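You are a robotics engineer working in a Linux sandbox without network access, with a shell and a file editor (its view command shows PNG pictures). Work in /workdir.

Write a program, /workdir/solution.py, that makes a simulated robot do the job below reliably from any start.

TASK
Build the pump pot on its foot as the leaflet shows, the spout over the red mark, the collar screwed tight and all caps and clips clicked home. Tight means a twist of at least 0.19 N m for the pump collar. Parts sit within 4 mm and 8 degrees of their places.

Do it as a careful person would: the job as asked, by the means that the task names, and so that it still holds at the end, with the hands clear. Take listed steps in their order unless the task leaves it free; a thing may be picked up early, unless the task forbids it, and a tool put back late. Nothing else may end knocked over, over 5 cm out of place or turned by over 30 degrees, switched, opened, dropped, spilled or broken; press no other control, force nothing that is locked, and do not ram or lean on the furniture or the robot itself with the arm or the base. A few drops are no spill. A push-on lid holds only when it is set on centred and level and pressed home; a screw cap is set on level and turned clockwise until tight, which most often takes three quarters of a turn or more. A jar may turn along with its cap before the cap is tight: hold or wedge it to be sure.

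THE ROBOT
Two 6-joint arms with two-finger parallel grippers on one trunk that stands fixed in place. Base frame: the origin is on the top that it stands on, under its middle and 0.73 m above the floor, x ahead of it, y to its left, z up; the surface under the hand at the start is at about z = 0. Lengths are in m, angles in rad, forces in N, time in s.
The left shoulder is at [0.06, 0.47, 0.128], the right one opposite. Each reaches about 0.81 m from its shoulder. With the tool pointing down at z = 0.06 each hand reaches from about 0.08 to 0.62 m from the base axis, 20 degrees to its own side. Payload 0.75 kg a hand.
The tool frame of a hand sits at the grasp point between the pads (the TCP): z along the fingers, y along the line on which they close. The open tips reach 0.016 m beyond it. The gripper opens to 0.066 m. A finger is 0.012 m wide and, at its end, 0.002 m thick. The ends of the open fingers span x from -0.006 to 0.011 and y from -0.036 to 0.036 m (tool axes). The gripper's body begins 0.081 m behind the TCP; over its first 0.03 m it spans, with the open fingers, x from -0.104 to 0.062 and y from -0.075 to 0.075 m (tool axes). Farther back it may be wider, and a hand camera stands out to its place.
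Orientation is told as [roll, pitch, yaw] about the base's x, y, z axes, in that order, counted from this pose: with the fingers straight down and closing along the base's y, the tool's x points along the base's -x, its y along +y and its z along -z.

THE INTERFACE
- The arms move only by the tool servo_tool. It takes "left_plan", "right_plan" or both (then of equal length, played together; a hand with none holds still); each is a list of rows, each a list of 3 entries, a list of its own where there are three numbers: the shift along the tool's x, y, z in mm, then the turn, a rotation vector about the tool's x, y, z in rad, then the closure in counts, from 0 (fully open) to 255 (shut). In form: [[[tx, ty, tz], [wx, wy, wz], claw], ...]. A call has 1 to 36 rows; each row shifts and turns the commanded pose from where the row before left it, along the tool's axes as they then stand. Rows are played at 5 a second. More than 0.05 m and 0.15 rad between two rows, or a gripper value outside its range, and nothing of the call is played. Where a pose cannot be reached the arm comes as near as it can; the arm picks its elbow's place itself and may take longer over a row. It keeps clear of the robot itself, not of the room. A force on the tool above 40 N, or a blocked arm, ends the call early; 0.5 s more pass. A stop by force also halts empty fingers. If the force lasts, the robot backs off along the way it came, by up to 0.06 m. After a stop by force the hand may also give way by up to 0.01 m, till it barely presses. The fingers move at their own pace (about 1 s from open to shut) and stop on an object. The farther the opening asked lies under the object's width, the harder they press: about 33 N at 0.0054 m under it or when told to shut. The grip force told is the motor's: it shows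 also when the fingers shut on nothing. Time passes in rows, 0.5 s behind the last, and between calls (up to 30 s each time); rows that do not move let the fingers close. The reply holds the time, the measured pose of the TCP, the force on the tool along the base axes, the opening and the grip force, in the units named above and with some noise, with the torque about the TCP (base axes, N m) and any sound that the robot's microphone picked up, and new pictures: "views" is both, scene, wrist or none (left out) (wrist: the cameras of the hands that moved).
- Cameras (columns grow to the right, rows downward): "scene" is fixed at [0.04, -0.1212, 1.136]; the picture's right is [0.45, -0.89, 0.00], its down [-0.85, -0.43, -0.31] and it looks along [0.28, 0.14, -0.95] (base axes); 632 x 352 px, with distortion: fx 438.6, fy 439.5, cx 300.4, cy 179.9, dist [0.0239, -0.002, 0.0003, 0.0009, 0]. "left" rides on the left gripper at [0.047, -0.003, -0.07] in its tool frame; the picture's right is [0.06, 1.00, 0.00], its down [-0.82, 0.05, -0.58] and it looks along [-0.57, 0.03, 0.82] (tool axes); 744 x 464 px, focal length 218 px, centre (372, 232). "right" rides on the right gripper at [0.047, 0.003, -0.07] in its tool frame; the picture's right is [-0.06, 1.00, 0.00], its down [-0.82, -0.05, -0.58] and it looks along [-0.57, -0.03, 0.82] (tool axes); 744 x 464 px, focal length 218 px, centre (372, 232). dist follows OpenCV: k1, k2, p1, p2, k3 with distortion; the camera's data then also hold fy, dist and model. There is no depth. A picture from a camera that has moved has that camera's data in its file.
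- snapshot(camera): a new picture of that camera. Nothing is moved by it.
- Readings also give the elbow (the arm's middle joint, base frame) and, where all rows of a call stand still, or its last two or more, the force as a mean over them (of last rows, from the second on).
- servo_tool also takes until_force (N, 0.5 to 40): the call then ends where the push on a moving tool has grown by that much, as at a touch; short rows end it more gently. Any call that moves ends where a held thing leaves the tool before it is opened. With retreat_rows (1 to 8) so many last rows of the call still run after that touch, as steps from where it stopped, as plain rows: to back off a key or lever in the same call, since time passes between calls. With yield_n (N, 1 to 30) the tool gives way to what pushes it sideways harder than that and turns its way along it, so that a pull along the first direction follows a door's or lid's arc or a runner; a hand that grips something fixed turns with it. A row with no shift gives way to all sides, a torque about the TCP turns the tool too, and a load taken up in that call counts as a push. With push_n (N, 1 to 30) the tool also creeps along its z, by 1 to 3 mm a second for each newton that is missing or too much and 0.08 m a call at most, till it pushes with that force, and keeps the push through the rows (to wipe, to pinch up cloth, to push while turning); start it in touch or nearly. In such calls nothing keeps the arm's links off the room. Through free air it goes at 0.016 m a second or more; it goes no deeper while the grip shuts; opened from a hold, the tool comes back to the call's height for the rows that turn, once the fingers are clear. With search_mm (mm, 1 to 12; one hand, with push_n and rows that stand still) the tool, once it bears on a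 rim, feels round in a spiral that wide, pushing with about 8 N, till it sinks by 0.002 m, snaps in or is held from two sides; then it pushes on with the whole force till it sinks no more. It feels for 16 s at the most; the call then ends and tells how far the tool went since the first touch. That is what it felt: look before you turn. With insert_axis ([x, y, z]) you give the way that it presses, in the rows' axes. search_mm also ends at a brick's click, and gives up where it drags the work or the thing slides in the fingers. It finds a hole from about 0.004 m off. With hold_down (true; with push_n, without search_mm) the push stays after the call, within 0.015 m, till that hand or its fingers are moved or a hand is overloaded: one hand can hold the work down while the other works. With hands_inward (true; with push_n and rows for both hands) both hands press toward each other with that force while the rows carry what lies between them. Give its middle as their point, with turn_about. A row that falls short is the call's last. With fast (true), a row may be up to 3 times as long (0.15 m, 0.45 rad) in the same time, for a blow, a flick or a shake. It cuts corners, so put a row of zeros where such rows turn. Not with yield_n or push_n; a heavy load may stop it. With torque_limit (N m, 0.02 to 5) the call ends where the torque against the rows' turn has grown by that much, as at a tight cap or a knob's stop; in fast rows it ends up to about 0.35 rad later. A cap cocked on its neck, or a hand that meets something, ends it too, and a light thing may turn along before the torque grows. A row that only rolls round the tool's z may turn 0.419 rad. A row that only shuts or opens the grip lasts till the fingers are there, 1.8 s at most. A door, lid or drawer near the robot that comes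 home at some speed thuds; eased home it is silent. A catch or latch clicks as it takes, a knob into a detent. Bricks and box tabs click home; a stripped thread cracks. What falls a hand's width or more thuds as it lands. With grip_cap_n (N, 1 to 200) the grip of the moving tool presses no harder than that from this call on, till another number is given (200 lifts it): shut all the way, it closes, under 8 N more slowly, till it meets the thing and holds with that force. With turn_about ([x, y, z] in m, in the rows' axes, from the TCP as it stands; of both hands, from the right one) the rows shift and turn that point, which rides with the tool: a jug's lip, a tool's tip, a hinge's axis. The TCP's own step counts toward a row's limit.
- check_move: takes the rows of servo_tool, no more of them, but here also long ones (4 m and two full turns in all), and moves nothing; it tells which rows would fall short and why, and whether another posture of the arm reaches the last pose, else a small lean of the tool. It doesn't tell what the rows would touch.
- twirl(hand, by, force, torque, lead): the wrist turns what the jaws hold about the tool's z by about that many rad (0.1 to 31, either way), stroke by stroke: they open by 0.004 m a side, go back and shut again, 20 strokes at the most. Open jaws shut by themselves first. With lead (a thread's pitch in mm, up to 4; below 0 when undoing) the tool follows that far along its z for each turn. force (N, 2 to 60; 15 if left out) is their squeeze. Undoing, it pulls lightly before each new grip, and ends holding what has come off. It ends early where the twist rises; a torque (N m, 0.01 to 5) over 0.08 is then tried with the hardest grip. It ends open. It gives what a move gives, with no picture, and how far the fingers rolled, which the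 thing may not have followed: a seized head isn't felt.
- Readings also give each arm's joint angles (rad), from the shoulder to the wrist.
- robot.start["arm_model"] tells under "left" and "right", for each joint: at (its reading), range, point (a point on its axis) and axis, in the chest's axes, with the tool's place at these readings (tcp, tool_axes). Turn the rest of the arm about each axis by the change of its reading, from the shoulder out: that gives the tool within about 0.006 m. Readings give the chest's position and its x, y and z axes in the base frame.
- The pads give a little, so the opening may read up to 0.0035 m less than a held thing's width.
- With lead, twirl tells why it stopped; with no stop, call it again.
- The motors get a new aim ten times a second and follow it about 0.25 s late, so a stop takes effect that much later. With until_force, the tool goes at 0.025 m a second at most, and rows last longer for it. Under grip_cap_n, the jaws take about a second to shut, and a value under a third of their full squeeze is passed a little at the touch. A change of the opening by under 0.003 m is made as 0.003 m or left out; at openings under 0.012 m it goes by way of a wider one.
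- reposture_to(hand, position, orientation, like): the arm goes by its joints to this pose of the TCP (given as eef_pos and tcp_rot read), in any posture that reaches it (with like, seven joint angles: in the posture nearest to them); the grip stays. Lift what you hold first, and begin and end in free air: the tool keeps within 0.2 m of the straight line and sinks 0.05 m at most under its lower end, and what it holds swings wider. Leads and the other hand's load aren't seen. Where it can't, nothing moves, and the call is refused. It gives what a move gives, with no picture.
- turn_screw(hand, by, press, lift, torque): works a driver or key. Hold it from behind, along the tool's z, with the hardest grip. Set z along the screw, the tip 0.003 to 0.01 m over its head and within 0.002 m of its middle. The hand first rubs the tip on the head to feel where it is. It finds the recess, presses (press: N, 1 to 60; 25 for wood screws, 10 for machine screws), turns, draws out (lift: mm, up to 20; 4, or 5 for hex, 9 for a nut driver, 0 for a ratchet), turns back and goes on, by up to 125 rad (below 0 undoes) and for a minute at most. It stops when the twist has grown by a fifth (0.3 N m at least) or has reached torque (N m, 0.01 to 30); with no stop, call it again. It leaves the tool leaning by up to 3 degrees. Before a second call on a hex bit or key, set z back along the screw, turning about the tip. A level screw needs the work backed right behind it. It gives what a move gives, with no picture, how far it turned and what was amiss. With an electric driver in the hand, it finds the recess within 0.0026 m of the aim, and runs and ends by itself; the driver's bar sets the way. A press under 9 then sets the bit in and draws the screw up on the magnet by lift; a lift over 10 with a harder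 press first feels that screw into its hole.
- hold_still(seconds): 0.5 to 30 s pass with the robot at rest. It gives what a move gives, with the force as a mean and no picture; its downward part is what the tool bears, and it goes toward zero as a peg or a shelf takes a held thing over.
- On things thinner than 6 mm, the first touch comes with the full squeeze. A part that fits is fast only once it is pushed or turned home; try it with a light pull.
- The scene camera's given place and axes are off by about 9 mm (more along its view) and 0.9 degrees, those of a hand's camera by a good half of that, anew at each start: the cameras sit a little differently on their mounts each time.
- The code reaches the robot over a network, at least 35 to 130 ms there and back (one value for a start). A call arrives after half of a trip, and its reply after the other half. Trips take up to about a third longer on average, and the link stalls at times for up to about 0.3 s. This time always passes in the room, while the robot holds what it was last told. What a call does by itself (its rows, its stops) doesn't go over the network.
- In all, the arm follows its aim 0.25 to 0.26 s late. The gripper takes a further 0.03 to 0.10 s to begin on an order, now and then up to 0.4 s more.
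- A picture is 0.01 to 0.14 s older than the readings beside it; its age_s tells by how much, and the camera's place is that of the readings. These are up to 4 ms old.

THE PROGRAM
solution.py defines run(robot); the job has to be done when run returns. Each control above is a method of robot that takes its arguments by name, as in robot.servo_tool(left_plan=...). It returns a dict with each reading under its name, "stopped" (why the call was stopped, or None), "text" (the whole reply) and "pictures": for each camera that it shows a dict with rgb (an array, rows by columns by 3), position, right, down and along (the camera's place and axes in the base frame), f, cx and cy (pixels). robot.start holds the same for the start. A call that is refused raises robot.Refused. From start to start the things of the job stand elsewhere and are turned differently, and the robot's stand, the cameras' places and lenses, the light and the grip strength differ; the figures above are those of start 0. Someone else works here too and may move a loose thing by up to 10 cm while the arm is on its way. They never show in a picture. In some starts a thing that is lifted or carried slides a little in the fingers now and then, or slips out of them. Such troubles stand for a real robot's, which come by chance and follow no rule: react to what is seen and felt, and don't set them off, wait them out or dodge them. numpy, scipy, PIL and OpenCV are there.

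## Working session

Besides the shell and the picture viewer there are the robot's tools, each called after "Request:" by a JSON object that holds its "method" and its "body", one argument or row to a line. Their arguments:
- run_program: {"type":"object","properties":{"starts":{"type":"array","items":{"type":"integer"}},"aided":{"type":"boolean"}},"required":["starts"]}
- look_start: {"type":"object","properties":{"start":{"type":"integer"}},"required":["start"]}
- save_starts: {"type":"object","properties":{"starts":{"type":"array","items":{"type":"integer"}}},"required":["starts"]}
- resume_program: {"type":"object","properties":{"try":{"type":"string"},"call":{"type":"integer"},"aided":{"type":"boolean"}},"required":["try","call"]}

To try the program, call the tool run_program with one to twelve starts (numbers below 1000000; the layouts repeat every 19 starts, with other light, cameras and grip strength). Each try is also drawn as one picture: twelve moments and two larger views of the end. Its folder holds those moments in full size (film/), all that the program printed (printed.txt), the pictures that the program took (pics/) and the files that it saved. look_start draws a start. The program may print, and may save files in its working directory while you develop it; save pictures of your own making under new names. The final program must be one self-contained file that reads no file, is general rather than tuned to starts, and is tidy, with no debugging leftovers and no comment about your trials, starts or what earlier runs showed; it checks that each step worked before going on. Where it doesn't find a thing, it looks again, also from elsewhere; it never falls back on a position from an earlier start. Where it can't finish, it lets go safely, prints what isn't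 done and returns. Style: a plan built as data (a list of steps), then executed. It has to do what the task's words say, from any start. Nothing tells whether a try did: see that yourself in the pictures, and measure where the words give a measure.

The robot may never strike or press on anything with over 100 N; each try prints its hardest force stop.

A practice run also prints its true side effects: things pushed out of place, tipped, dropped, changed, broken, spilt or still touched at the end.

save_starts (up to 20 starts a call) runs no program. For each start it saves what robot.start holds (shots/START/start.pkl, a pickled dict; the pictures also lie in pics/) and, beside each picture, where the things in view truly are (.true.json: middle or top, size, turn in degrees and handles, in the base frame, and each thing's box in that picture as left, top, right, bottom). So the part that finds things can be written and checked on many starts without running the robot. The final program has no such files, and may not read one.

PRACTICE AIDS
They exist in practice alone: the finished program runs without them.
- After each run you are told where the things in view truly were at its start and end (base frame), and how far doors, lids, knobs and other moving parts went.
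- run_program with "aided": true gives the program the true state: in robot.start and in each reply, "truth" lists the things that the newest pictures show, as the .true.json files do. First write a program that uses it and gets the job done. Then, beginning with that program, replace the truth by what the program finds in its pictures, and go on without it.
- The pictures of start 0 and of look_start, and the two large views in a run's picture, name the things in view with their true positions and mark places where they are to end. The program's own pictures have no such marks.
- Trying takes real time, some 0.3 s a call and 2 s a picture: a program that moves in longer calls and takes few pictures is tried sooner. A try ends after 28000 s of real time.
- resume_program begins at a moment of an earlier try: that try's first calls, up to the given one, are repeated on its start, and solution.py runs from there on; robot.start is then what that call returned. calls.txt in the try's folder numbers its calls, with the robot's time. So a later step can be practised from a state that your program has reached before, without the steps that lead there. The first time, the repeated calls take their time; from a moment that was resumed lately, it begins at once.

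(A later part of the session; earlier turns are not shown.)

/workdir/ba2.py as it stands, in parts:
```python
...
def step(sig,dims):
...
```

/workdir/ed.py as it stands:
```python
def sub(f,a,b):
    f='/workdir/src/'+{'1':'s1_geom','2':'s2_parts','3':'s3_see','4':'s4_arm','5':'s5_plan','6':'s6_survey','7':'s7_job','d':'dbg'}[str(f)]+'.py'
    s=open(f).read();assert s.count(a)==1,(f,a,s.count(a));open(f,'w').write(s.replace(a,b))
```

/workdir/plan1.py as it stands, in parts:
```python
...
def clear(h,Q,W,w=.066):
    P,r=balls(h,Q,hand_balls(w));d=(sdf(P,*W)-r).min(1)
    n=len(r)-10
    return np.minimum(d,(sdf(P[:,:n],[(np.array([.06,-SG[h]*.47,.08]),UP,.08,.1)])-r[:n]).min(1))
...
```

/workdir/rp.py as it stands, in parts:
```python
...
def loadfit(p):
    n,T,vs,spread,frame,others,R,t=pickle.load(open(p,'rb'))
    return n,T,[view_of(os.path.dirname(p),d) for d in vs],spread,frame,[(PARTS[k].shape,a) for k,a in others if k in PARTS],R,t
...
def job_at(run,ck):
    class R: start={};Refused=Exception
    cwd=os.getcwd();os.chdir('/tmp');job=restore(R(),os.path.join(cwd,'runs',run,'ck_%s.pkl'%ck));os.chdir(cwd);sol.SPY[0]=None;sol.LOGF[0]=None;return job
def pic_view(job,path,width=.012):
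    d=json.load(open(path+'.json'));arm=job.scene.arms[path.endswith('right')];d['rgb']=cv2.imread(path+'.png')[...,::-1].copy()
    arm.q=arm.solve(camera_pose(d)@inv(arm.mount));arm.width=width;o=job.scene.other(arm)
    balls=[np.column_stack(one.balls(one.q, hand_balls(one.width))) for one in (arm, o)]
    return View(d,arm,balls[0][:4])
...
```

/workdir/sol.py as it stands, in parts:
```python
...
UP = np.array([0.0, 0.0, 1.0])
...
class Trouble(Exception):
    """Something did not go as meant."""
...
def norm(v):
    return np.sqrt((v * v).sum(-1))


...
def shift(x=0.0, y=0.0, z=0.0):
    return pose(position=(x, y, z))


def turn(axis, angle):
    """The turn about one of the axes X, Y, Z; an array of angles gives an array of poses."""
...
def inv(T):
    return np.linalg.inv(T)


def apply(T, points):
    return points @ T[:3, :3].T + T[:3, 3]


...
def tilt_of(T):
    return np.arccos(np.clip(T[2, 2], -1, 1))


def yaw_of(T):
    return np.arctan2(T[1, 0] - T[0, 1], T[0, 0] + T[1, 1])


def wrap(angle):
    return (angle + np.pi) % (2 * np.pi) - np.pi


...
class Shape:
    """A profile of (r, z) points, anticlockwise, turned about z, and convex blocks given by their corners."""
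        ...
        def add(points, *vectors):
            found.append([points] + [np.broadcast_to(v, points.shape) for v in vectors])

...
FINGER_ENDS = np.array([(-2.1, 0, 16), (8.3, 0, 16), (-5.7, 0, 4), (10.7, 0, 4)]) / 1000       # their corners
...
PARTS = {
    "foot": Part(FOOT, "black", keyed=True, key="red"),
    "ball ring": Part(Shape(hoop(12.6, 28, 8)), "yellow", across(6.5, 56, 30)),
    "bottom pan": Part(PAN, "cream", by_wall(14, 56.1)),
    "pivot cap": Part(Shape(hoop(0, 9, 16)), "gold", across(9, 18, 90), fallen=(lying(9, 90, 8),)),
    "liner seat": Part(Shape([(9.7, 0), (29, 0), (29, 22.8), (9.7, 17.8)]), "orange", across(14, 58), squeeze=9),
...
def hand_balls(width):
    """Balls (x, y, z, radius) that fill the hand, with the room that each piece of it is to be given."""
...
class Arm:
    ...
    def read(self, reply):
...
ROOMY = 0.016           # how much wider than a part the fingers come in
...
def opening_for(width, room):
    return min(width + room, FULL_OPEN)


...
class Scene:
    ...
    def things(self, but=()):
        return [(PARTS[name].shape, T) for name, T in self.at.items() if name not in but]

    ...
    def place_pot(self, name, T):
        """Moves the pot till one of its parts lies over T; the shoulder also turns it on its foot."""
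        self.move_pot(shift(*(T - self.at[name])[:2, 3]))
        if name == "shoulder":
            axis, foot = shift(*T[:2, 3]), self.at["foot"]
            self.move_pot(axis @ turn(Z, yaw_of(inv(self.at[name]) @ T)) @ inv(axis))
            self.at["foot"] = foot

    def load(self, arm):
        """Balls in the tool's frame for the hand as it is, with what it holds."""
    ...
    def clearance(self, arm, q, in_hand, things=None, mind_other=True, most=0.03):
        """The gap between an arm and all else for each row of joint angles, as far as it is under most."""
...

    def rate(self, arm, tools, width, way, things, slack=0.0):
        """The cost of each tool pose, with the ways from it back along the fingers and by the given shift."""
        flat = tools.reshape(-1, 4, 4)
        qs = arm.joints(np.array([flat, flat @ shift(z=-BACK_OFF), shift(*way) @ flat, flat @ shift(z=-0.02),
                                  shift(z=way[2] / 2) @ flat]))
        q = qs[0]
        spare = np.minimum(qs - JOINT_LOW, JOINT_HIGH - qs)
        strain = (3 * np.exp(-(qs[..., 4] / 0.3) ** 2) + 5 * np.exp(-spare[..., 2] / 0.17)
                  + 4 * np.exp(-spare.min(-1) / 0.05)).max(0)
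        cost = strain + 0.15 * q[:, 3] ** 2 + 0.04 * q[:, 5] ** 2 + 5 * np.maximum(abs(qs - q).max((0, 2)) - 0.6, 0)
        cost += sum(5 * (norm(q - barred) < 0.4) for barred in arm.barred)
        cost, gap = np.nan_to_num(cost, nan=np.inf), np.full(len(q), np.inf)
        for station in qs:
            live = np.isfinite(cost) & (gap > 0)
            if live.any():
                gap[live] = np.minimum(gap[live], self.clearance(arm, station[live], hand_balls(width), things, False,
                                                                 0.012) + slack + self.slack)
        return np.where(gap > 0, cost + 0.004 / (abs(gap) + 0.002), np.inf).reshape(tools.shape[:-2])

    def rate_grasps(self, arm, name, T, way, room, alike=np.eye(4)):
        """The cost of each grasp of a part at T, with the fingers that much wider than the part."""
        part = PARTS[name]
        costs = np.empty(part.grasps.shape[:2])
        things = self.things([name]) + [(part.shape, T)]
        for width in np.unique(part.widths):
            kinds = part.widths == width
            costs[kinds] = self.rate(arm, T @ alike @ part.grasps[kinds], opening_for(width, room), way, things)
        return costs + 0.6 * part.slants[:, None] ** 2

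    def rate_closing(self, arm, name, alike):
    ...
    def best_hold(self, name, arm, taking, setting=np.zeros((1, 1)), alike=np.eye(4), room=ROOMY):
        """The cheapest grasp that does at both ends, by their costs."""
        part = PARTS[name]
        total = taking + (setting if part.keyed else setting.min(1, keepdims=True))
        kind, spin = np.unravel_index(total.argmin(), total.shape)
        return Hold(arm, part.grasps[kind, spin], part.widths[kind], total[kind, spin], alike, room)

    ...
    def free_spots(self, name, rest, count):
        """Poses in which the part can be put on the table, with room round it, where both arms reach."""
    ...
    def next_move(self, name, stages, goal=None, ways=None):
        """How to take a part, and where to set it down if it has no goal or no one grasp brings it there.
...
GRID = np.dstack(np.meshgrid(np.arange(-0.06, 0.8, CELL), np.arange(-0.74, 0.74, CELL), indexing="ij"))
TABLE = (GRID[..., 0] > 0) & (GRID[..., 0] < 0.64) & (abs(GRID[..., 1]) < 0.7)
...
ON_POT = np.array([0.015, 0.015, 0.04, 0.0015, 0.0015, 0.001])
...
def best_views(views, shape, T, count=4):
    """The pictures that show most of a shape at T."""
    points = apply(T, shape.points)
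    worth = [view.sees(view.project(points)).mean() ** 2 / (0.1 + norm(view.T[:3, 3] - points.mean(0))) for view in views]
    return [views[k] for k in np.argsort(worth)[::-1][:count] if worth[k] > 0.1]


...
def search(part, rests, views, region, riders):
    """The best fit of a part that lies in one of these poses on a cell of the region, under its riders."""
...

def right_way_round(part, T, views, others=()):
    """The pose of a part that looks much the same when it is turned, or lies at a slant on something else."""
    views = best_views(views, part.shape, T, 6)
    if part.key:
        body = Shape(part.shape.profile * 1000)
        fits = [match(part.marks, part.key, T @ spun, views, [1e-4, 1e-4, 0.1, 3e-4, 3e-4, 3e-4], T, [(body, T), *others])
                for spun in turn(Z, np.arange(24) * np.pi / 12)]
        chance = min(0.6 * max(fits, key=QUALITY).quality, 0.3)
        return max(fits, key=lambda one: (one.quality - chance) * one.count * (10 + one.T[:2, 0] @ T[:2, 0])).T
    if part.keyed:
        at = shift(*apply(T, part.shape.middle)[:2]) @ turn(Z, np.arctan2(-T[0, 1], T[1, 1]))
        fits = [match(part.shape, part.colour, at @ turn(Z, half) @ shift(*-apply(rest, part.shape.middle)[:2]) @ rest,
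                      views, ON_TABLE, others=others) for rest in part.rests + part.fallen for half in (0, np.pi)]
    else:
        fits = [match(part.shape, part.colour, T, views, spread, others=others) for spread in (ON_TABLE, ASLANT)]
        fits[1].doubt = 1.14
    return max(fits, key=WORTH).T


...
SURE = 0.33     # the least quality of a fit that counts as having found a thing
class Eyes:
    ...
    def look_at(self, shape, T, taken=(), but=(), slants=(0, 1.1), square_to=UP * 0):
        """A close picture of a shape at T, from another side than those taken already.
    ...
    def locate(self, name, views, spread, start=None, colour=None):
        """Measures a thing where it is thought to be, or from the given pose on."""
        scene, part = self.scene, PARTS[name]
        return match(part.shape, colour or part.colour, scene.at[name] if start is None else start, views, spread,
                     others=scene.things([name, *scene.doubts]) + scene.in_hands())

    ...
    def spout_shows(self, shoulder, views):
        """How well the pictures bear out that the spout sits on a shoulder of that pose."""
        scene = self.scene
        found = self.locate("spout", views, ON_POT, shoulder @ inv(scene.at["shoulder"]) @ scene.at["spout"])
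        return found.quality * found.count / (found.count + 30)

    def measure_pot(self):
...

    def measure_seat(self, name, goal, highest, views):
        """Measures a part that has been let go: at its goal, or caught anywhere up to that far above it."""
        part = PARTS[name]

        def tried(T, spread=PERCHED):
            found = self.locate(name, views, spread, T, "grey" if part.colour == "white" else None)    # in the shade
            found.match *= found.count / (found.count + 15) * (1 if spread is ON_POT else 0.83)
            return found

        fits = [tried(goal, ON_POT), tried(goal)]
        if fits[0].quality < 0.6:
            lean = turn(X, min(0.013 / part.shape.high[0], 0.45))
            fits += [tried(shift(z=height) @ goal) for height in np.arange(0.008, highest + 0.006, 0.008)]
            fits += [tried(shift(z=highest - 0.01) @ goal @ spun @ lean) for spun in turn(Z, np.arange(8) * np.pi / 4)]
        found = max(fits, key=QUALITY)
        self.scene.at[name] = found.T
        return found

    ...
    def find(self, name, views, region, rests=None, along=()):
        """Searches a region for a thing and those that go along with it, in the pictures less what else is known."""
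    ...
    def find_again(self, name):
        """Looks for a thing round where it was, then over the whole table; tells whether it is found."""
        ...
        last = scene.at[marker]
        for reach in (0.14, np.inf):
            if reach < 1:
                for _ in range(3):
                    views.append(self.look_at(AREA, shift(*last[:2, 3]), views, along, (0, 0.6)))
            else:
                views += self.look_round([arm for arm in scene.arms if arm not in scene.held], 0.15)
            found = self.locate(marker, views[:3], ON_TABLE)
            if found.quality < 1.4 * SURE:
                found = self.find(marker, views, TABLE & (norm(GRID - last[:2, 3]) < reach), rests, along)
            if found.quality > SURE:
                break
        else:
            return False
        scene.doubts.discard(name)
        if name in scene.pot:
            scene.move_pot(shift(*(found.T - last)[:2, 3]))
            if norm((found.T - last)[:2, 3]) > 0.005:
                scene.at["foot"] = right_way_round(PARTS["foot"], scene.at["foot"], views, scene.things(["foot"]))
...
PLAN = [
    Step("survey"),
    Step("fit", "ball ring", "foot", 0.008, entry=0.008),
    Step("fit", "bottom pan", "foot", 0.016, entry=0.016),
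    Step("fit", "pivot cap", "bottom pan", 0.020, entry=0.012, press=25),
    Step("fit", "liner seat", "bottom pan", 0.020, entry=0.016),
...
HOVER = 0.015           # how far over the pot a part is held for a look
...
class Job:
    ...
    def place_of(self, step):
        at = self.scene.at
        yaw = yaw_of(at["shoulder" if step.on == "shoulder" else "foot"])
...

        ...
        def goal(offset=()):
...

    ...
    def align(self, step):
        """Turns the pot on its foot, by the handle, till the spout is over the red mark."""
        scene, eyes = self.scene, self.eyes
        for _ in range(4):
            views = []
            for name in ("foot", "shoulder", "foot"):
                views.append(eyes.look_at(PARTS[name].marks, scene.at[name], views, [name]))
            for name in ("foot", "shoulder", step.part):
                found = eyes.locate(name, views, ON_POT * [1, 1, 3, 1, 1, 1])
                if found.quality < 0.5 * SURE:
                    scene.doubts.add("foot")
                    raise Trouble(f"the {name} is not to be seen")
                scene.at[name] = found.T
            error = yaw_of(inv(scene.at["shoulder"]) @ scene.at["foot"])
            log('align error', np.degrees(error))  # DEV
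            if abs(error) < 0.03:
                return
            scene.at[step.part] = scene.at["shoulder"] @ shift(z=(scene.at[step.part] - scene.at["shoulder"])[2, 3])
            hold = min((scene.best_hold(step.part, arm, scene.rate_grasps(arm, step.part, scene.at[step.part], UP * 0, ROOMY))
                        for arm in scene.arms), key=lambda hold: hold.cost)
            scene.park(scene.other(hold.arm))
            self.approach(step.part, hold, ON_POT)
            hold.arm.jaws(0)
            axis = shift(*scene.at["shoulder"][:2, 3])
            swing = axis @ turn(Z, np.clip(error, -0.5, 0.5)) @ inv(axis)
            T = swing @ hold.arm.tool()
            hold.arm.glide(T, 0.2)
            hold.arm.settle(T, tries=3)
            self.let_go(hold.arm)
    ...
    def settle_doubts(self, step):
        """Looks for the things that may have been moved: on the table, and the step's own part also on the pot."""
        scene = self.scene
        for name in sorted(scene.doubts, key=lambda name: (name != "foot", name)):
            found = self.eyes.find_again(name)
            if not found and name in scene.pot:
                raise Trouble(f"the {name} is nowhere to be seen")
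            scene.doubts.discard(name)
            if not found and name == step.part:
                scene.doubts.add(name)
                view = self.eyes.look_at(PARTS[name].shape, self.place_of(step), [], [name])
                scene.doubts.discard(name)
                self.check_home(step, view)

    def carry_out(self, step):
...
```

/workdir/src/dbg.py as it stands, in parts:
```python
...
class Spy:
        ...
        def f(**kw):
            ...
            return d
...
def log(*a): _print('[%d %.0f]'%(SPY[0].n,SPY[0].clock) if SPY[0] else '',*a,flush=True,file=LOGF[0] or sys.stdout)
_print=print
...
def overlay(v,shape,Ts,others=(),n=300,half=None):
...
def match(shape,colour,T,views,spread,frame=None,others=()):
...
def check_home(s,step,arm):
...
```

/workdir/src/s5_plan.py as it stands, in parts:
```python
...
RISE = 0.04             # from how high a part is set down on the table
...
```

```bash
cd /workdir; cat > e43.py <<'E'
from ed import sub
sub(7,'''            found = self.eyes.find_again(name)
            if not found and name in scene.pot:
                raise Trouble(f"the {name} is nowhere to be seen")
            scene.doubts.discard(name)
            if not found and name == step.part:
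                scene.doubts.add(name)
                view = self.eyes.look_at(PARTS[name].shape, self.place_of(step), [], [name])
                scene.doubts.discard(name)
                self.check_home(step, view)
''','''            if not self.eyes.find_again(name) and name in scene.pot + [step.part]:
                if name in scene.pot or norm((scene.at[name] - scene.at["foot"])[:2, 3]) > 0.1:
                    raise Trouble(f"the {name} is nowhere to be seen")
                view = self.eyes.look_at(PARTS[name].shape, self.place_of(step), [], [name])
                scene.doubts.discard(name)
                self.check_home(step, view)
            scene.doubts.discard(name)
''')
E
python e43.py; cat src/s[0-9]*.py src/dbg.py > sol.py; cat > t60.py <<'E'
from rp import *
import re,sys
sol.log=lambda *a:None
for run in sorted(os.path.basename(p) for p in glob.glob('runs/04[01]_*')):
    if not os.path.exists('runs/%s/ck_20.pkl'%run): continue
    L=open('runs/%s/log.txt'%run).read();n=int(re.search(r'\[(\d+) \d+\] == checkpoint 20',L).group(1))
    p=sorted(glob.glob('runs/%s/fits/%04d_*_shoulder.pkl'%(run,n)))[0]
    job=job_at(run,19);_,T,V,_,_,_,R,t=loadfit(p);sc=job.scene;sc.place_pot('shoulder',R)
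    s='%s spout %.2f flipped %.2f'%(run,job.eyes.spout_shows(R,V),job.eyes.spout_shows(R@turn(Z,np.pi),V))
    m=re.search(r'\[(\d+) \d+\] fit align foot',L)
    if m:
        p=sorted(glob.glob('runs/%s/fits/%04d_*_foot.pkl'%(run,int(m.group(1)))))[0];_,T,V,_,_,O,R,t=loadfit(p);job=job_at(run,21)
        P=PARTS['foot'];body=Shape(P.shape.profile*1000)
        for a in (0,.3,np.pi):
            Q=R@turn(Z,a);f=match(P.marks,'red',Q,V,[1e-4,1e-4,.03,3e-4,3e-4,3e-4],Q,[(body,Q),*O]);s+=' | mark %.2f n%d'%(f.quality,f.count)
        Q=right_way_round(P,R,V,O);s+=' rwr %.1f true %.1f'%(np.degrees(yaw_of(inv(R)@Q)),np.degrees(wrap(np.radians(t['yaw'])-yaw_of(R))))
        s+=' spout in align %.2f'%job.eyes.spout_shows(job.scene.at['shoulder'],V)
    sol._print(s,flush=True)
E
OMP_NUM_THREADS=1 timeout 300 python t60.py &
cat > t61.py <<'E'
from rp import *
import time
sol.log=lambda *a:None
run='041_start109';job=job_at(run,20);sc=job.scene
L=sorted((int(os.path.basename(p).split('_')[0]),p[:-4]) for p in glob.glob('runs/%s/pics/*.png'%run));sol._print(len(L),L[-3:])
E
python t61.py; wait
```

```text
360 [(2250, 'runs/041_start109/pics/2250_right'), (2253, 'runs/041_start109/pics/2253_right'), (2256, 'runs/041_start109/pics/2256_right')]
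040_start77 spout 0.50 flipped 0.01 | mark 0.49 n94 | mark 0.05 n91 | mark 0.00 n0 rwr -0.0 true -0.7 spout in align 0.40
040_start79 spout 0.64 flipped 0.02 | mark 0.59 n68 | mark 0.11 n69 | mark 0.00 n0 rwr -0.2 true 0.1 spout in align 0.64
040_start82 spout 0.57 flipped 0.00 | mark 0.62 n92 | mark 0.06 n98 | mark 0.00 n0 rwr 0.2 true 1.1 spout in align 0.56
040_start83 spout 0.48 flipped 0.01 | mark 0.49 n51 | mark 0.04 n50 | mark 0.00 n10 rwr -0.0 true -0.3 spout in align 0.48
040_start85 spout 0.50 flipped 0.02 | mark 0.65 n103 | mark 0.03 n95 | mark 0.00 n0 rwr 1.0 true 0.5 spout in align 0.55
040_start87 spout 0.46 flipped 0.00 | mark 0.54 n95 | mark 0.06 n76 | mark 0.00 n13 rwr -0.1 true -0.6 spout in align 0.49
040_start89 spout 0.52 flipped 0.01 | mark 0.56 n94 | mark 0.05 n96 | mark 0.00 n0 rwr 0.1 true 0.1 spout in align 0.44
040_start91 spout 0.46 flipped 0.04 | mark 0.54 n60 | mark 0.06 n54 | mark 0.00 n0 rwr 0.1 true 0.3 spout in align 0.34
040_start92 spout 0.54 flipped 0.01 | mark 0.53 n95 | mark 0.04 n73 | mark 0.00 n0 rwr -0.1 true -0.5 spout in align 0.54
040_start93 spout 0.55 flipped 0.00 | mark 0.56 n51 | mark 0.04 n53 | mark 0.00 n0 rwr 0.0 true -0.2 spout in align 0.52
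041_start100 spout 0.58 flipped 0.00 | mark 0.58 n103 | mark 0.02 n91 | mark 0.00 n0 rwr -0.0 true -0.0 spout in align 0.39
041_start105 spout 0.59 flipped 0.02 | mark 0.65 n85 | mark 0.12 n89 | mark 0.00 n0 rwr 0.1 true 0.5 spout in align 0.47
041_start107 spout 0.44 flipped 0.00 | mark 0.67 n96 | mark 0.05 n101 | mark 0.00 n0 rwr 0.1 true -0.2 spout in align 0.56
041_start109 spout 0.55 flipped 0.01
041_start111 spout 0.53 flipped 0.01 | mark 0.58 n91 | mark 0.08 n91 | mark 0.00 n0 rwr 0.1 true -0.1 spout in align 0.54
041_start113 spout 0.57 flipped 0.01 | mark 0.47 n81 | mark 0.05 n77 | mark 0.00 n0 rwr -0.1 true 2.0 spout in align 0.52
041_start95 spout 0.52 flipped 0.03 | mark 0.60 n68 | mark 0.10 n67 | mark 0.00 n0 rwr -0.1 true -1.0 spout in align 0.54
041_start96 spout 0.57 flipped 0.07 | mark 0.52 n77 | mark 0.07 n73 | mark 0.00 n0 rwr 0.6 true 0.5 spout in align 0.05
041_start97 spout 0.56 flipped 0.02 | mark 0.64 n90 | mark 0.11 n90 | mark 0.00 n0 rwr 0.1 true -0.8 spout in align 0.56
041_start99 spout 0.48 flipped 0.01 | mark 0.50 n97 | mark 0.08 n105 | mark 0.00 n0 rwr -0.2 true -0.1 spout in align 0.27
```

```bash
cd /workdir; cat > e44.py <<'E'
from ed import sub
sub(6,'''def right_way_round(part, T, views, others=()):''','''def match_marks(part, T, views, others):
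    """Fits the blocks of a round part, which may only turn about its axis."""
    body = Shape(part.shape.profile * 1000)
    return match(part.marks, part.key, T, views, [1e-4, 1e-4, 0.1, 3e-4, 3e-4, 3e-4], T, [(body, T), *others])


def right_way_round(part, T, views, others=()):''')
sub(6,'''        body = Shape(part.shape.profile * 1000)
        fits = [match(part.marks, part.key, T @ spun, views, [1e-4, 1e-4, 0.1, 3e-4, 3e-4, 3e-4], T, [(body, T), *others])
                for spun in turn(Z, np.arange(24) * np.pi / 12)]
''','''        fits = [match_marks(part, T @ spun, views, others) for spun in turn(Z, np.arange(24) * np.pi / 12)]
''')
sub(6,'''    def measure_seat(self''','''    def measure_turn(self):
        """Measures the finished pot; gives the turn that would bring its spout over the red mark."""
        scene, foot, views = self.scene, PARTS["foot"], []
        for name in ("foot", "shoulder", "foot"):
            views.append(self.look_at(PARTS[name].marks, scene.at[name], views, [name]))
        for name in ("shoulder", "spout", "handle", "foot"):
            found = self.locate(name, views, ON_POT * [1, 1, 3, 1, 1, 1])
            if found.quality < 0.5 * SURE:
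                scene.doubts.add("foot")
                raise Trouble(f"the {name} is not to be seen")
            if name == "shoulder":
                scene.place_pot(name, found.T)
            scene.at[name] = found.T
        mark = match_marks(foot, scene.at["foot"], views, scene.things(["foot"]))
        if mark.quality < 0.7 * SURE:
            for _ in range(3):
                views.append(self.look_at(foot.shape, scene.at["foot"], views, ["foot"], (0.4, 1.1)))
            scene.at["foot"] = right_way_round(foot, scene.at["foot"], views, scene.things(["foot"]))
            raise Trouble("the red mark is not where it was")
        scene.at["foot"] = mark.T
        return yaw_of(inv(scene.at["shoulder"]) @ mark.T)

    def measure_seat(self''')
sub(7,'''        scene, eyes = self.scene, self.eyes
        for _ in range(4):
            views = []
            for name in ("foot", "shoulder", "foot"):
                views.append(eyes.look_at(PARTS[name].marks, scene.at[name], views, [name]))
            for name in ("foot", "shoulder", step.part):
                found = eyes.locate(name, views, ON_POT * [1, 1, 3, 1, 1, 1])
                if found.quality < 0.5 * SURE:
                    scene.doubts.add("foot")
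                    raise Trouble(f"the {name} is not to be seen")
                scene.at[name] = found.T
            error = yaw_of(inv(scene.at["shoulder"]) @ scene.at["foot"])
''','''        scene = self.scene
        for _ in range(4):
            error = self.eyes.measure_turn()
''')
sub(7,'''            hold = min((scene.best_hold(step.part, arm, scene.rate_grasps(arm, step.part, scene.at[step.part], UP * 0, ROOMY))
                        for arm in scene.arms), key=lambda hold: hold.cost)
''','''            costs = {arm: scene.rate_grasps(arm, step.part, scene.at[step.part], UP * 0, ROOMY) + PARTS[step.part].weak
                     for arm in scene.arms}
            hold = min((scene.best_hold(step.part, arm, costs[arm]) for arm in scene.arms), key=attrgetter("cost"))
''')
E
python e44.py; cat src/s[0-9]*.py src/dbg.py > sol.py; cat > t62.py <<'E'
from rp import *
import re,sys
sol.log=lambda *a:None
for run in sorted(os.path.basename(p) for p in glob.glob('runs/04[01]_*')):
    L=open('runs/%s/log.txt'%run).read()
    m=re.search(r'\[(\d+) \d+\] fit align foot',L)
    if not m: continue
    p=sorted(glob.glob('runs/%s/fits/%04d_*_foot.pkl'%(run,int(m.group(1)))))[0];_,T,V,_,_,O,R,t=loadfit(p);job=job_at(run,21)
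    p=sorted(glob.glob('runs/%s/fits/%04d_*_shoulder.pkl'%(run,int(m.group(1)))))[0];ts=pickle.load(open(p,'rb'))[-1]
    it=iter(V*3);job.eyes.look_at=lambda *a,**k:next(it);Q=[];loc=job.eyes.locate
    def l(*a,**k):
        f=loc(*a,**k);Q.append('%.2f'%f.quality);return f
    job.eyes.locate=l
    try: e='%.1f'%np.degrees(job.eyes.measure_turn())
    except Trouble as x: e=str(x)
    sol._print(run,e,'true',t['yaw']-ts['yaw'],'was',re.search(r'align error (\S+)',L).group(1)[:5],Q,flush=True)
E
cat > t61.py <<'E'
from rp import *
import time
sol.log=lambda *a:None
run='041_start109';job=job_at(run,20);sc=job.scene
C=open('runs/%s/calls.txt'%run).read().split('\n')
L=sorted((int(os.path.basename(p).split('_')[0]),p[:-4]) for p in glob.glob('runs/%s/pics/*.png'%run))
sol._print([k for k,p in L if 1680<k<1800])
V=[pic_view(job,p,.0659) for k,p in L if 1700<k<1790]
sc.doubts.add('handle');P=PARTS['handle'];t0=time.time()
f=job.eyes.find('handle',V,TABLE,P.rests+P.fallen);sol._print(len(V),f.match,f.colour,apply(f.T,P.shape.middle)*1e3,np.degrees(tilt_of(f.T)),f.T[:3,:3].round(2).tolist(),time.time()-t0)
B=best_views(V,P.shape,f.T,4);cv2.imwrite('v/a.png',np.hstack([overlay(v,P.shape,[f.T]) for v in B]))
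sc.note=None;sc.at['handle']=f.T;sc.doubts.clear()
for a in sc.arms: a.q=a.home.copy();a.width=.0659
step=PLAN[21];goal=job.place_of(step)
ways={arm: goal[:3, 1] * step.aside * np.sign(apply(inv(goal), arm.shoulder)[1]) + UP * (max(step.lift, step.entry) - step.let_go + HOVER) for arm in sc.arms}
for k in range(8):
    if k: sc.at['handle']=sc.free_spots('handle',P.fallen[0],9)[k]
    sc.slack=0
    try:
        h,stop=sc.next_move('handle',[],goal,ways);T=sc.at['handle']@h.alike@h.grasp
        sol._print(h.arm.side,h.width,'%.1f'%h.cost,'alike %.2f'%tilt_of(h.alike),'pitch',np.degrees(np.pi-tilt_of(h.grasp)).round(),'ends z',apply(T,FINGER_ENDS)[:,2]*1e3,None if stop is None else stop[:3,3]*1e3,sc.slack)
    except Trouble as e: sol._print(e)
E
export OMP_NUM_THREADS=1; timeout 300 python t62.py & timeout 300 python t61.py; wait
```

```text
040_start77 0.5 true 0.0 was 0.633 ['0.31', '0.57', '0.57', '0.51']
040_start79 4.9 true 4.0 was 5.000 ['0.53', '0.77', '0.69', '0.60']
040_start82 0.1 true 0.0 was -0.15 ['0.54', '0.70', '0.68', '0.56']
040_start83 -0.3 true -1.0 was -0.33 ['0.41', '0.60', '0.64', '0.56']
040_start85 3.1 true 2.0 was 2.068 ['0.53', '0.68', '0.70', '0.60']
040_start87 2.6 true 2.0 was 2.670 ['0.43', '0.59', '0.67', '0.51']
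040_start89 3.0 true 4.0 was 2.905 ['0.51', '0.53', '0.63', '0.53']
040_start91 0.1 true 1.0 was 0.614 ['0.54', '0.55', '0.62', '0.55']
040_start92 2.2 true 2.0 was 2.346 ['0.48', '0.71', '0.73', '0.42']
040_start93 2.9 true 3.0 was 2.951 ['0.58', '0.61', '0.73', '0.54']
041_start100 1.4 true 2.0 was 1.444 ['0.51', '0.47', '0.69', '0.51']
041_start105 0.7 true 1.0 was 0.656 ['0.38', '0.62', '0.61', '0.61']
041_start107 0.3 true 0.0 was 0.171 ['0.49', '0.70', '0.79', '0.65']
041_start111 1.2 true 2.0 was 1.159 ['0.52', '0.72', '0.73', '0.64']
041_start113 1.0 true 2.0 was 0.729 ['0.53', '0.71', '0.62', '0.44']
041_start95 3.5 true 2.0 was 3.539 ['0.55', '0.73', '0.66', '0.59']
041_start96 the spout is not to be seen true 0.0 was 178.8 ['0.42', '0.07']
041_start97 3.8 true 3.0 was 3.674 ['0.48', '0.69', '0.77', '0.61']
041_start99 -1.3 true -1.0 was -1.16 ['0.41', '0.34', '0.65', '0.52']
[1692, 1701, 1705, 1708, 1711, 1714, 1717, 1720, 1723, 1728, 1731, 1734, 1737, 1740, 1743, 1746, 1749, 1752, 1755, 1758, 1761, 1764, 1768, 1771, 1774, 1777, 1780, 1781, 1784, 1787, 1790, 1793, 1796, 1799]
29 0.24849632741585606 0.970210522865661 [ 99.2 343.2  64.1] 0.5826728873938578 [[-0.89, -0.46, 0.01], [0.46, -0.89, -0.0], [0.01, 0.0, 1.0]] 6.970400810241699
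left 0.0122 2.1 alike 0.00 pitch 25.0 ends z [121.6 117.2 134.  126.9] None 0
no hand can take the handle
no hand can take the handle
no hand can take the handle
no hand can take the handle
no hand can take the handle
no hand can take the handle
no hand can take the handle
```

```bash
cd /workdir; cat > t61.py <<'E'
from rp import *
import time
sol.log=lambda *a:None
run='041_start109';job=job_at(run,20);sc=job.scene
L=sorted((int(os.path.basename(p).split('_')[0]),p[:-4]) for p in glob.glob('runs/%s/pics/*.png'%run))
V=[pic_view(job,p,.0659) for k,p in L if 1700<k<1790]
sc.doubts.add('handle');P=PARTS['handle'];t0=time.time();sol._print(P.fallen[0].round(3))
f=job.eyes.find('handle',V,TABLE,P.fallen);sol._print(len(V),f.match,f.colour,apply(f.T,P.shape.middle)*1e3,np.degrees(tilt_of(f.T)),f.T[:3,:3].round(2).tolist(),time.time()-t0)
T=shift(.496,.427)@P.fallen[0]
B=best_views(V,P.shape,T,4);cv2.imwrite('v/a.png',np.hstack([overlay(v,P.shape,[f.T,T],half=.13) for v in B]))
for a in sc.arms: a.q=a.home.copy();a.width=.0659
sc.at['handle']=T=sc.free_spots('handle',P.fallen[0],9)[0];sol._print(T[:3,3])
for a in sc.arms:
    sol._print(sc.rate_grasps(a,'handle',T,UP*P.rise,ROOMY).T.round(1))
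    sol._print(sc.rate_grasps(a,'handle',sc.free_spots('handle',np.eye(4),9)[0],UP*RISE,ROOMY).T.round(1))
sol._print([round(apply(T@g,FINGER_ENDS)[:,2].min()*1e3,1) for g in P.grasps[:,0]])
E
export OMP_NUM_THREADS=1; timeout 300 python t61.py
```

```text
[[ 1.   0.   0.  -0. ]
 [ 0.   0.  -1.   0.1]
 [-0.   1.   0.   0. ]
 [ 0.   0.   0.   1. ]]
29 0.5735887494590433 0.882529779702425 [496.9 423.6   6. ] 90.15870817174088 [[-0.86, 0.0, -0.5], [-0.5, 0.01, 0.86], [0.01, 1.0, -0.0]] 3.3529255390167236
[0.2 0.  0. ]
[[inf inf inf inf inf inf inf inf inf inf inf inf inf inf inf inf inf inf inf inf]
 [inf inf inf inf inf inf inf inf inf inf inf inf inf inf 2.2 inf inf inf inf inf]]
[[inf inf inf 3.3 1.2 0.9 0.6 0.5 0.5 0.5 inf inf inf inf inf inf inf inf inf inf]
 [inf inf inf inf inf inf inf inf inf inf inf inf inf inf inf inf inf inf inf inf]]
[[inf inf inf inf inf inf inf inf inf inf inf inf inf inf inf 6.3 inf 6.5 1.7 1.7]
 [inf inf inf inf inf inf inf inf inf inf inf 4.2 2.9 1.9 2.1 inf inf inf inf inf]]
[[1.5 1.3 1.2 1.  0.9 0.8 0.7 0.6 0.5 0.5 inf inf inf inf inf inf inf inf inf inf]
 [inf inf inf inf inf inf inf inf 1.8 1.  inf inf inf inf inf inf inf inf inf inf]]
[np.float64(6.1), np.float64(6.1), np.float64(6.1), np.float64(6.1), np.float64(6.1), np.float64(6.1), np.float64(6.1), np.float64(6.1), np.float64(6.1), np.float64(6.1), np.float64(-7.9), np.float64(-8.0), np.float64(-7.7), np.float64(-7.1), np.float64(-6.1), np.float64(2.5), np.float64(2.6), np.float64(3.0), np.float64(3.5), np.float64(4.2)]
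```

View /workdir/v/a.png

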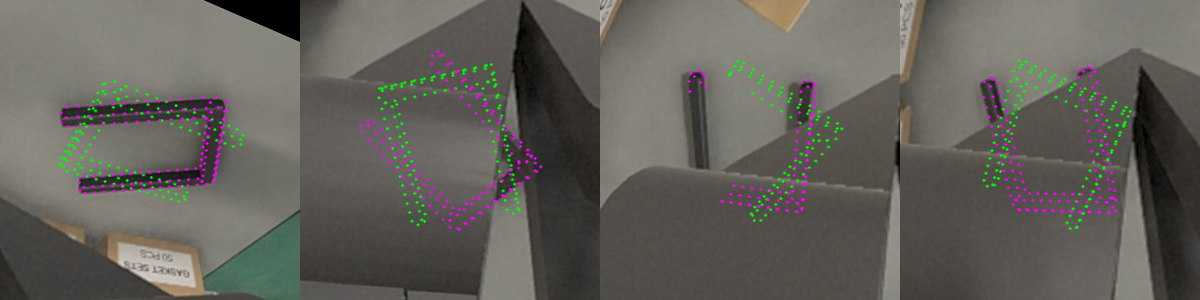

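```bash
cd /workdir; cat > e45.py <<'E'
from ed import sub
sub(5,'''    def rate(self, arm, tools, width, way, things, slack=0.0):
        """The cost of each tool pose, with the ways from it back along the fingers and by the given shift."""
''','''    def rate(self, arm, tools, width, way, things, slack=0.0, carried=()):
        """The cost of each tool pose, with the ways from it: back along the fingers, and by the given shift.

        What is carried stays behind on the first way, and goes along on the second.
        """
''')
sub(5,'''        for station in qs:
            live = np.isfinite(cost) & (gap > 0)
            if live.any():
                gap[live] = np.minimum(gap[live], self.clearance(arm, station[live], hand_balls(width), things, False,
                                                                 0.012) + slack + self.slack)
''','''        for station, behind in zip(qs, (carried, carried, (), carried, ())):
            live = np.isfinite(cost) & (gap > 0)
            if live.any():
                gaps = self.clearance(arm, station[live], hand_balls(width), [*things, *behind], False, 0.012)
                gap[live] = np.minimum(gap[live], gaps + slack + self.slack)
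''')
sub(5,'''        things = self.things([name]) + [(part.shape, T)]
        for width in np.unique(part.widths):
            kinds = part.widths == width
            costs[kinds] = self.rate(arm, T @ alike @ part.grasps[kinds], opening_for(width, room), way, things)
''','''        for width in np.unique(part.widths):
            kinds = part.widths == width
            costs[kinds] = self.rate(arm, T @ alike @ part.grasps[kinds], opening_for(width, room), way,
                                     self.things([name]), carried=[(part.shape, T)])
''')
sub(6,'''            if found.quality < 1.4 * SURE:
                found = self.find(marker, views, TABLE & (norm(GRID - last[:2, 3]) < reach), rests, along)
''','''            region = TABLE & (norm(GRID - last[:2, 3]) < reach)
            if found.quality < 1.4 * SURE:
                found = self.find(marker, views, region, rests, along)
            if found.quality < SURE and not along and PARTS[name].fallen:
                found = self.find(name, views, region, PARTS[name].fallen)
''')
E
python e45.py; cat src/s[0-9]*.py src/dbg.py > sol.py; cat > t61.py <<'E'
from rp import *
import time
sol.log=lambda *a:None
run='041_start109';job=job_at(run,20);sc=job.scene;P=PARTS['handle']
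for a in sc.arms: a.q=a.home.copy();a.width=.0659
step=PLAN[21];goal=job.place_of(step)
ways={arm: goal[:3, 1] * step.aside * np.sign(apply(inv(goal), arm.shoulder)[1]) + UP * (max(step.lift, step.entry) - step.let_go + HOVER) for arm in sc.arms}
for k in range(10):
    sc.at['handle']=sc.free_spots('handle',P.fallen[0],19)[k] if k>3 else shift(.496-.03*k,.4236)@turn(Z,np.radians(-150+90*k))@shift(0,0,0)@P.fallen[0]
    sc.slack=0;t0=time.time()
    try:
        h,stop=sc.next_move('handle',[],goal,ways);T=sc.at['handle']@h.alike@h.grasp
        sol._print(h.arm.side,h.width,'%.1f'%h.cost,'alike %.2f'%tilt_of(h.alike),'pitch',np.degrees(np.pi-tilt_of(h.grasp)).round(),'ends z',apply(T,FINGER_ENDS)[:,2]*1e3,None if stop is None else stop[:3,3]*1e3,sc.slack,time.time()-t0)
    except Trouble as e: sol._print(e)
E
export OMP_NUM_THREADS=1; timeout 300 python t61.py
```

```text
left 0.0095 2.6 alike 0.00 pitch 40.0 ends z [10.4  2.5 20.9  8.3] [188.1  73.9   0. ] 0 1.1752054691314697
left 0.0095 2.9 alike 0.00 pitch 40.0 ends z [10.4  2.5 20.9  8.3] [139.3  58.3   0. ] 0 1.1017348766326904
left 0.0095 3.5 alike 0.00 pitch 70.0 ends z [ 7.1  3.5 19.6 14. ] [180.1  68.6   0. ] 0 1.3831162452697754
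left 0.0095 3.2 alike 0.00 pitch 60.0 ends z [ 3.1  8.3 11.7 19.9] [144.7  22.6   0. ] 0 1.269566297531128
right 0.0095 2.4 alike 0.00 pitch 40.0 ends z [10.4  2.5 20.9  8.3] [145.1 -94.8   0. ] 0 1.4250388145446777
left 0.0095 2.5 alike 0.00 pitch 40.0 ends z [10.4  2.5 20.9  8.3] [163.   37.7   0. ] 0 1.3451237678527832
left 0.0095 2.7 alike 0.00 pitch 60.0 ends z [ 8.2  3.  20.4 12.2] [165.9  48.    0. ] 0 1.5482470989227295
right 0.0095 3.3 alike 0.00 pitch 70.0 ends z [ 7.1  3.5 19.6 14. ] [143.   -8.4   0. ] 0 1.3384287357330322
right 0.0095 2.6 alike 0.00 pitch 50.0 ends z [ 9.3  2.6 20.8 10.3] [121.8 -38.7   0. ] 0 1.3995349407196045
left 0.0095 2.7 alike 0.00 pitch 50.0 ends z [ 9.3  2.6 20.8 10.3] [181.9  58.    0. ] 0 1.3560802936553955
```

```bash
cd /workdir; for r in 036_start23:523 039_start61:1132 039_start67:841 039_start70:252 040_start77:177 041_start113:67; do f=runs/${r%:*}/log.txt; n=${r#*:}; echo "#### $r"; sed -n "$((n-3)),\$p" $f | grep '!!\|find \|=====\|MOVED\|heard\|fit approach' | head -12 | cut -c1-190; grep '!!' $f | tail -1; done
```

```text
#### 036_start23:523
[613 829] !! fit shoulder: the left hand is empty
[628 860] fit approach shoulder  m0.61 c0.87 n816 moved [-0.3 -0.4 -1.7]° [0.3 0.4 0.7]mm mid [ 300.8 -105.9   41.6] tilt 0.4 true [ 302. -105.   41.] 0 -95.0
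[633 865] fit approach shoulder  m0.63 c0.84 n899 moved [ 0.  -0.1  0.2]° [ 0.2 -0.1  0.2]mm mid [ 300.9 -106.    41.8] tilt 0.5 true [ 302. -105.   41.] 0 -95.0
[679 926]   >> heard: snap
[683 930] ===== 11 fit riser tube
[689 952] fit approach riser tube  m0.59 c0.70 n372 moved [-0.1  0.4  0.4]° [ 0.5 -0.5  0.2]mm mid [ 519.2 -197.8   14.4] tilt 80.5 true [ 520. -195.   15.] 81 101.0
[692 955] fit approach riser tube  m0.59 c0.69 n440 moved [-0.   0.  -0.5]° [-0.3  0.6  0.1]mm mid [ 518.9 -197.2   14.5] tilt 80.5 true [ 520. -195.   15.] 81 101.0
[703 964] !! fit riser tube: the fingers do not get round the riser tube
[716 985] find riser tube m0.62 c0.60 [ 518.7 -197.5   15.2] tilt 81 [0.52, -0.195, 0.015]
[722 1006] fit approach riser tube  m0.57 c0.69 n373 moved [-0.   0.2 -0.1]° [ 0.1 -0.7  0.1]mm mid [ 518.8 -198.2   15.3] tilt 81.1 true [ 520. -195.   15.] 81 101.0
[728 1011] fit approach riser tube  m0.53 c0.68 n419 moved [-0.   0.   0.4]° [ 0.  -0.  -0.1]mm mid [ 518.8 -198.3   15.2] tilt 81.1 true [ 520. -195.   15.] 81 101.0
[732 1015] !! fit riser tube: the right arm was stopped: stopped in row 1 (right hand): the force on the tool passed its limit at 44 N (the readings are from after the stop); the commanded p
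[802 1110] !! GAVE UP 11 fit riser tube
#### 039_start61:1132
[1079 1476]   >> heard: thud
[1080 1477] !! fit collar: the right hand is empty
[1094 1512] find collar m0.04 c0.11 [292.7 -24.2  10.6] tilt 0 [0.359, -0.309, 0.011]
[1155 1616] find collar m0.73 c0.95 [ 356.4 -309.9   11.2] tilt 0 [0.359, -0.309, 0.011]
[1159 1625] fit approach collar  m0.79 c0.92 n321 moved [ 0.1 -0.  -0. ]° [-0.7  0.1 -0.1]mm mid [ 355.7 -309.8   11. ] tilt 0.3 true [ 359. -309.   11.] 0 1.0
[1165 1630] fit approach collar  m0.77 c0.93 n390 moved [-0.1 -0.1  0. ]° [ 0.  -0.6  0. ]mm mid [ 355.7 -310.4   11.1] tilt 0.2 true [ 359. -309.   11.] 0 1.0
[1202 1672] ===== 17 screw collar
[1208 1685] fit approach shoulder  m0.69 c0.68 n410 moved [ 0.1 -0.8 -0.1]° [-1.2 -0.5 -1. ]mm mid [305.6  54.1 181.1] tilt 0.8 true [308.  56. 181.] 0 -173.0
[1212 1688] fit approach shoulder  m0.68 c0.75 n446 moved [ 0.1 -0.   0. ]° [ 0.6  0.2 -0.1]mm mid [306.2  54.3 181. ] tilt 0.8 true [308.  56. 181.] 0 -173.0
[1223 1702] fit approach collar  m0.78 c0.90 n197 moved [-0.6  0.3  0. ]° [0.7 1.  0.7]mm mid [307.5  55.8 229.4] tilt 0.6 true [308.  57. 229.] 0 127.0
[1228 1707] fit approach collar  m0.77 c0.92 n245 moved [ 0.  0. -0.]° [0.1 0.1 0.1]mm mid [307.6  55.9 229.5] tilt 0.6 true [308.  57. 229.] 0 127.0
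[1393 1877] ===== 18 fit press cap
[1617 2168] !! BUILT owed 0
#### 039_start67:841
[1018 1326] fit approach collar  m0.78 c0.82 n380 moved [-0.  0.  0.]° [-0.1 -0.   0.2]mm mid [ 142.5 -193.3   11.2] tilt 0.4 true [ 145. -192.   11.] 0 92.0
[1026 1333] MOVED pump collar [0.145, -0.193, 0.011] [0.108, -0.192, 0.011]
[1027 1334] !! fit collar: the right hand is empty
[1045 1374] find collar m0.76 c0.95 [ 104.4 -192.6   11.1] tilt 0 [0.107, -0.192, 0.011]
[1051 1385] fit approach collar  m0.76 c0.94 n320 moved [-0.2  0.   0. ]° [ 0.3 -0.5  0.2]mm mid [ 104.7 -193.1   11.3] tilt 0.2 true [ 107. -192.   11.] 0 82.0
[1060 1393] fit approach collar  m0.74 c0.93 n388 moved [-0.1  0.   0. ]° [-0.4 -0.1  0.2]mm mid [ 104.3 -193.2   11.6] tilt 0.3 true [ 107. -192.   11.] 0 82.0
[1096 1432] ===== 17 screw collar
[1102 1444] fit approach shoulder  m0.65 c0.93 n381 moved [ 0.4  0.4 -0. ]° [ 1.3 -1.4 -1.2]mm mid [323.    3.1 180.9] tilt 0.6 true [322.   7. 181.] 0 -89.0
[1109 1450] fit approach shoulder  m0.60 c0.90 n432 moved [ 0.2 -0.1 -0.2]° [ 0.2 -0.5  0.2]mm mid [323.2   2.6 181.1] tilt 0.7 true [322.   7. 181.] 0 -89.0
[1118 1461] fit approach collar  m0.71 c0.87 n193 moved [-0.5  0.5 -0. ]° [1.  1.3 0.8]mm mid [323.4   5.5 229.4] tilt 0.7 true [323.   8. 229.] 0 112.0
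[1122 1465] fit approach collar  m0.73 c0.87 n204 moved [-0.1  0.   0. ]° [0.2 0.1 0.3]mm mid [323.5   5.6 229.7] tilt 0.8 true [323.   8. 229.] 0 112.0
[1294 1681] ===== 18 fit press cap
[1414 1848] !! BUILT owed 0
#### 039_start70:252
[357 450] !! fit steel jacket: the right hand is empty
[373 482] find steel jacket m0.68 c0.96 [134.4 -54.8  65.3] tilt 1 [0.137, -0.057, 0.065]
[403 566] fit approach steel jacket  m0.85 c0.95 n343 moved [ 0.8 -0.   0.1]° [ 0.3 -0.8 -0.2]mm mid [134.7 -55.6  65.2] tilt 179.7 true [137. -57.  65.] 180 52.0
[408 570] fit approach steel jacket  m0.76 c0.95 n365 moved [0.2 0.1 0. ]° [-0.2  0.5  0.1]mm mid [134.5 -55.1  65.3] tilt 179.6 true [137. -57.  65.] 180 52.0
[446 616] fit approach steel jacket  m0.81 c0.96 n423 moved [ 0.  -0.1  0.1]° [ 0.4 -0.   0.3]mm mid [204.6 148.1  54. ] tilt 89.7 true [208. 145.  54.] 90 92.0
[452 621] fit approach steel jacket  m0.79 c0.97 n458 moved [-0.   0.   0.1]° [-0.2 -0.2  0.3]mm mid [204.4 147.9  54.3] tilt 89.6 true [208. 145.  54.] 90 92.0
[484 663] fit approach steel jacket  m0.72 c0.96 n385 moved [-0.5  0.3  0. ]° [0.1 0.5 0. ]mm mid [171.2  87.2  64.7] tilt 0.4 true [174.  84.  65.] 0 -8.0
[490 668] fit approach steel jacket  m0.68 c0.96 n420 moved [-0.  0.  0.]° [ 0.2 -0.1  0.1]mm mid [171.3  87.1  64.8] tilt 0.4 true [174.  84.  65.] 0 -8.0
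[535 713] ===== 7 press steel jacket
[583 769]   >> heard: snap
[591 778] ===== 8 fit trim band
[599 796] fit approach trim band  m0.68 c0.95 n539 moved [ 0.4 -0.2  0. ]° [0.4 0.7 0.9]mm mid [340.3 425.9   8.9] tilt 0.5 true [345. 422.   8.] 0 90.0
[948 1353] !! GAVE UP 9 fit neck seal
#### 040_start77:177
[256 318] fit approach glass liner  m0.58 c0.96 n413 moved [ 0.1 -0.  -0. ]° [ 0.2  0.1 -0. ]mm mid [366.8 229.6  66.3] tilt 0.0 true [363. 230.  67.] 0 179.0
[272 333] !! fit glass liner: the left hand is empty
[288 356] fit approach glass liner  m0.60 c0.96 n363 moved [-0.1 -0.2  0. ]° [ 0.3 -0.  -0.3]mm mid [362.1 231.1  66.6] tilt 0.1 true [359. 232.  67.] 0 178.0
[293 360] fit approach glass liner  m0.57 c0.96 n418 moved [-0.  0. -0.]° [-0.1  0.1 -0.1]mm mid [362.  231.2  66.5] tilt 0.1 true [359. 232.  67.] 0 178.0
[330 395] ===== 6 fit steel jacket
[340 421] fit approach steel jacket  m0.67 c0.95 n318 moved [-0.2  0.3 -0.5]° [0.6 0.7 0.4]mm mid [412.5 376.8  53.7] tilt 90.1 true [409. 377.  54.] 90 125.0
[344 425] fit approach steel jacket  m0.60 c0.95 n325 moved [ 0.  -0.   0.4]° [ 0.4 -0.2  0.2]mm mid [412.9 376.7  53.8] tilt 90.0 true [409. 377.  54.] 90 125.0
[379 465] fit approach steel jacket  m0.71 c0.96 n383 moved [0.6 0.3 0.1]° [ 0.1  0.6 -0.3]mm mid [145.6  56.6  64.9] tilt 0.6 true [142.  58.  65.] 0 63.0
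[383 468] fit approach steel jacket  m0.68 c0.96 n389 moved [-0.   0.2  0.1]° [ 0.2 -0.4  0.1]mm mid [145.8  56.1  65. ] tilt 0.7 true [142.  58.  65.] 0 63.0
[421 509] ===== 7 press steel jacket
[469 564]   >> heard: snap
[477 573] ===== 8 fit trim band
[1613 1966] !! BUILT owed 0
#### 041_start113:67
[130 218] fit approach bottom pan  m0.66 c0.91 n779 moved [-0.  -0.1 -0. ]° [ 0.3 -0.1  0. ]mm mid [467.8  93.   13.5] tilt 0.3 true [469.  99.  14.] 0 -179.0
[145 232] !! fit bottom pan: the left hand is empty
[163 264] fit approach bottom pan  m0.65 c0.91 n712 moved [0.  0.4 0.1]° [-0.6 -0.2 -0.9]mm mid [462.2  93.4  13.7] tilt 0.7 true [464.  99.  14.] 0 177.0
[171 271] fit approach bottom pan  m0.64 c0.90 n792 moved [-0.1 -0.1  0.1]° [ 0.1 -0.1 -0.2]mm mid [462.3  93.3  13.5] tilt 0.6 true [464.  99.  14.] 0 177.0
[206 308] ===== 3 fit pivot cap
[213 324] fit approach pivot cap  m0.70 c0.84 n92 moved [-0.1  0.2  0. ]° [0.7 0.1 0.1]mm mid [ 317.7 -205.9    8.1] tilt 0.2 true [ 323. -202.    8.] 0 -106.0
[217 328] fit approach pivot cap  m0.68 c0.85 n112 moved [-0.1  0.1  0. ]° [-0.1 -0.   0. ]mm mid [ 317.7 -205.9    8.2] tilt 0.3 true [ 323. -202.    8.] 0 -106.0
[244 354]   >> heard: snap
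[248 359] ===== 4 fit liner seat
[254 369] fit approach liner seat  m0.86 c0.90 n199 moved [-0.2 -0.2  0. ]° [ 0.3 -0.5  0.1]mm mid [323.4 113.9  11.5] tilt 0.3 true [324. 118.  12.] 0 42.0
[258 373] fit approach liner seat  m0.81 c0.89 n242 moved [-0.  0. -0.]° [-0.  -0.1  0. ]mm mid [323.3 113.8  11.5] tilt 0.2 true [324. 118.  12.] 0 42.0
[291 409] ===== 5 fit glass liner
[1471 1994] !! BUILT owed 0
```

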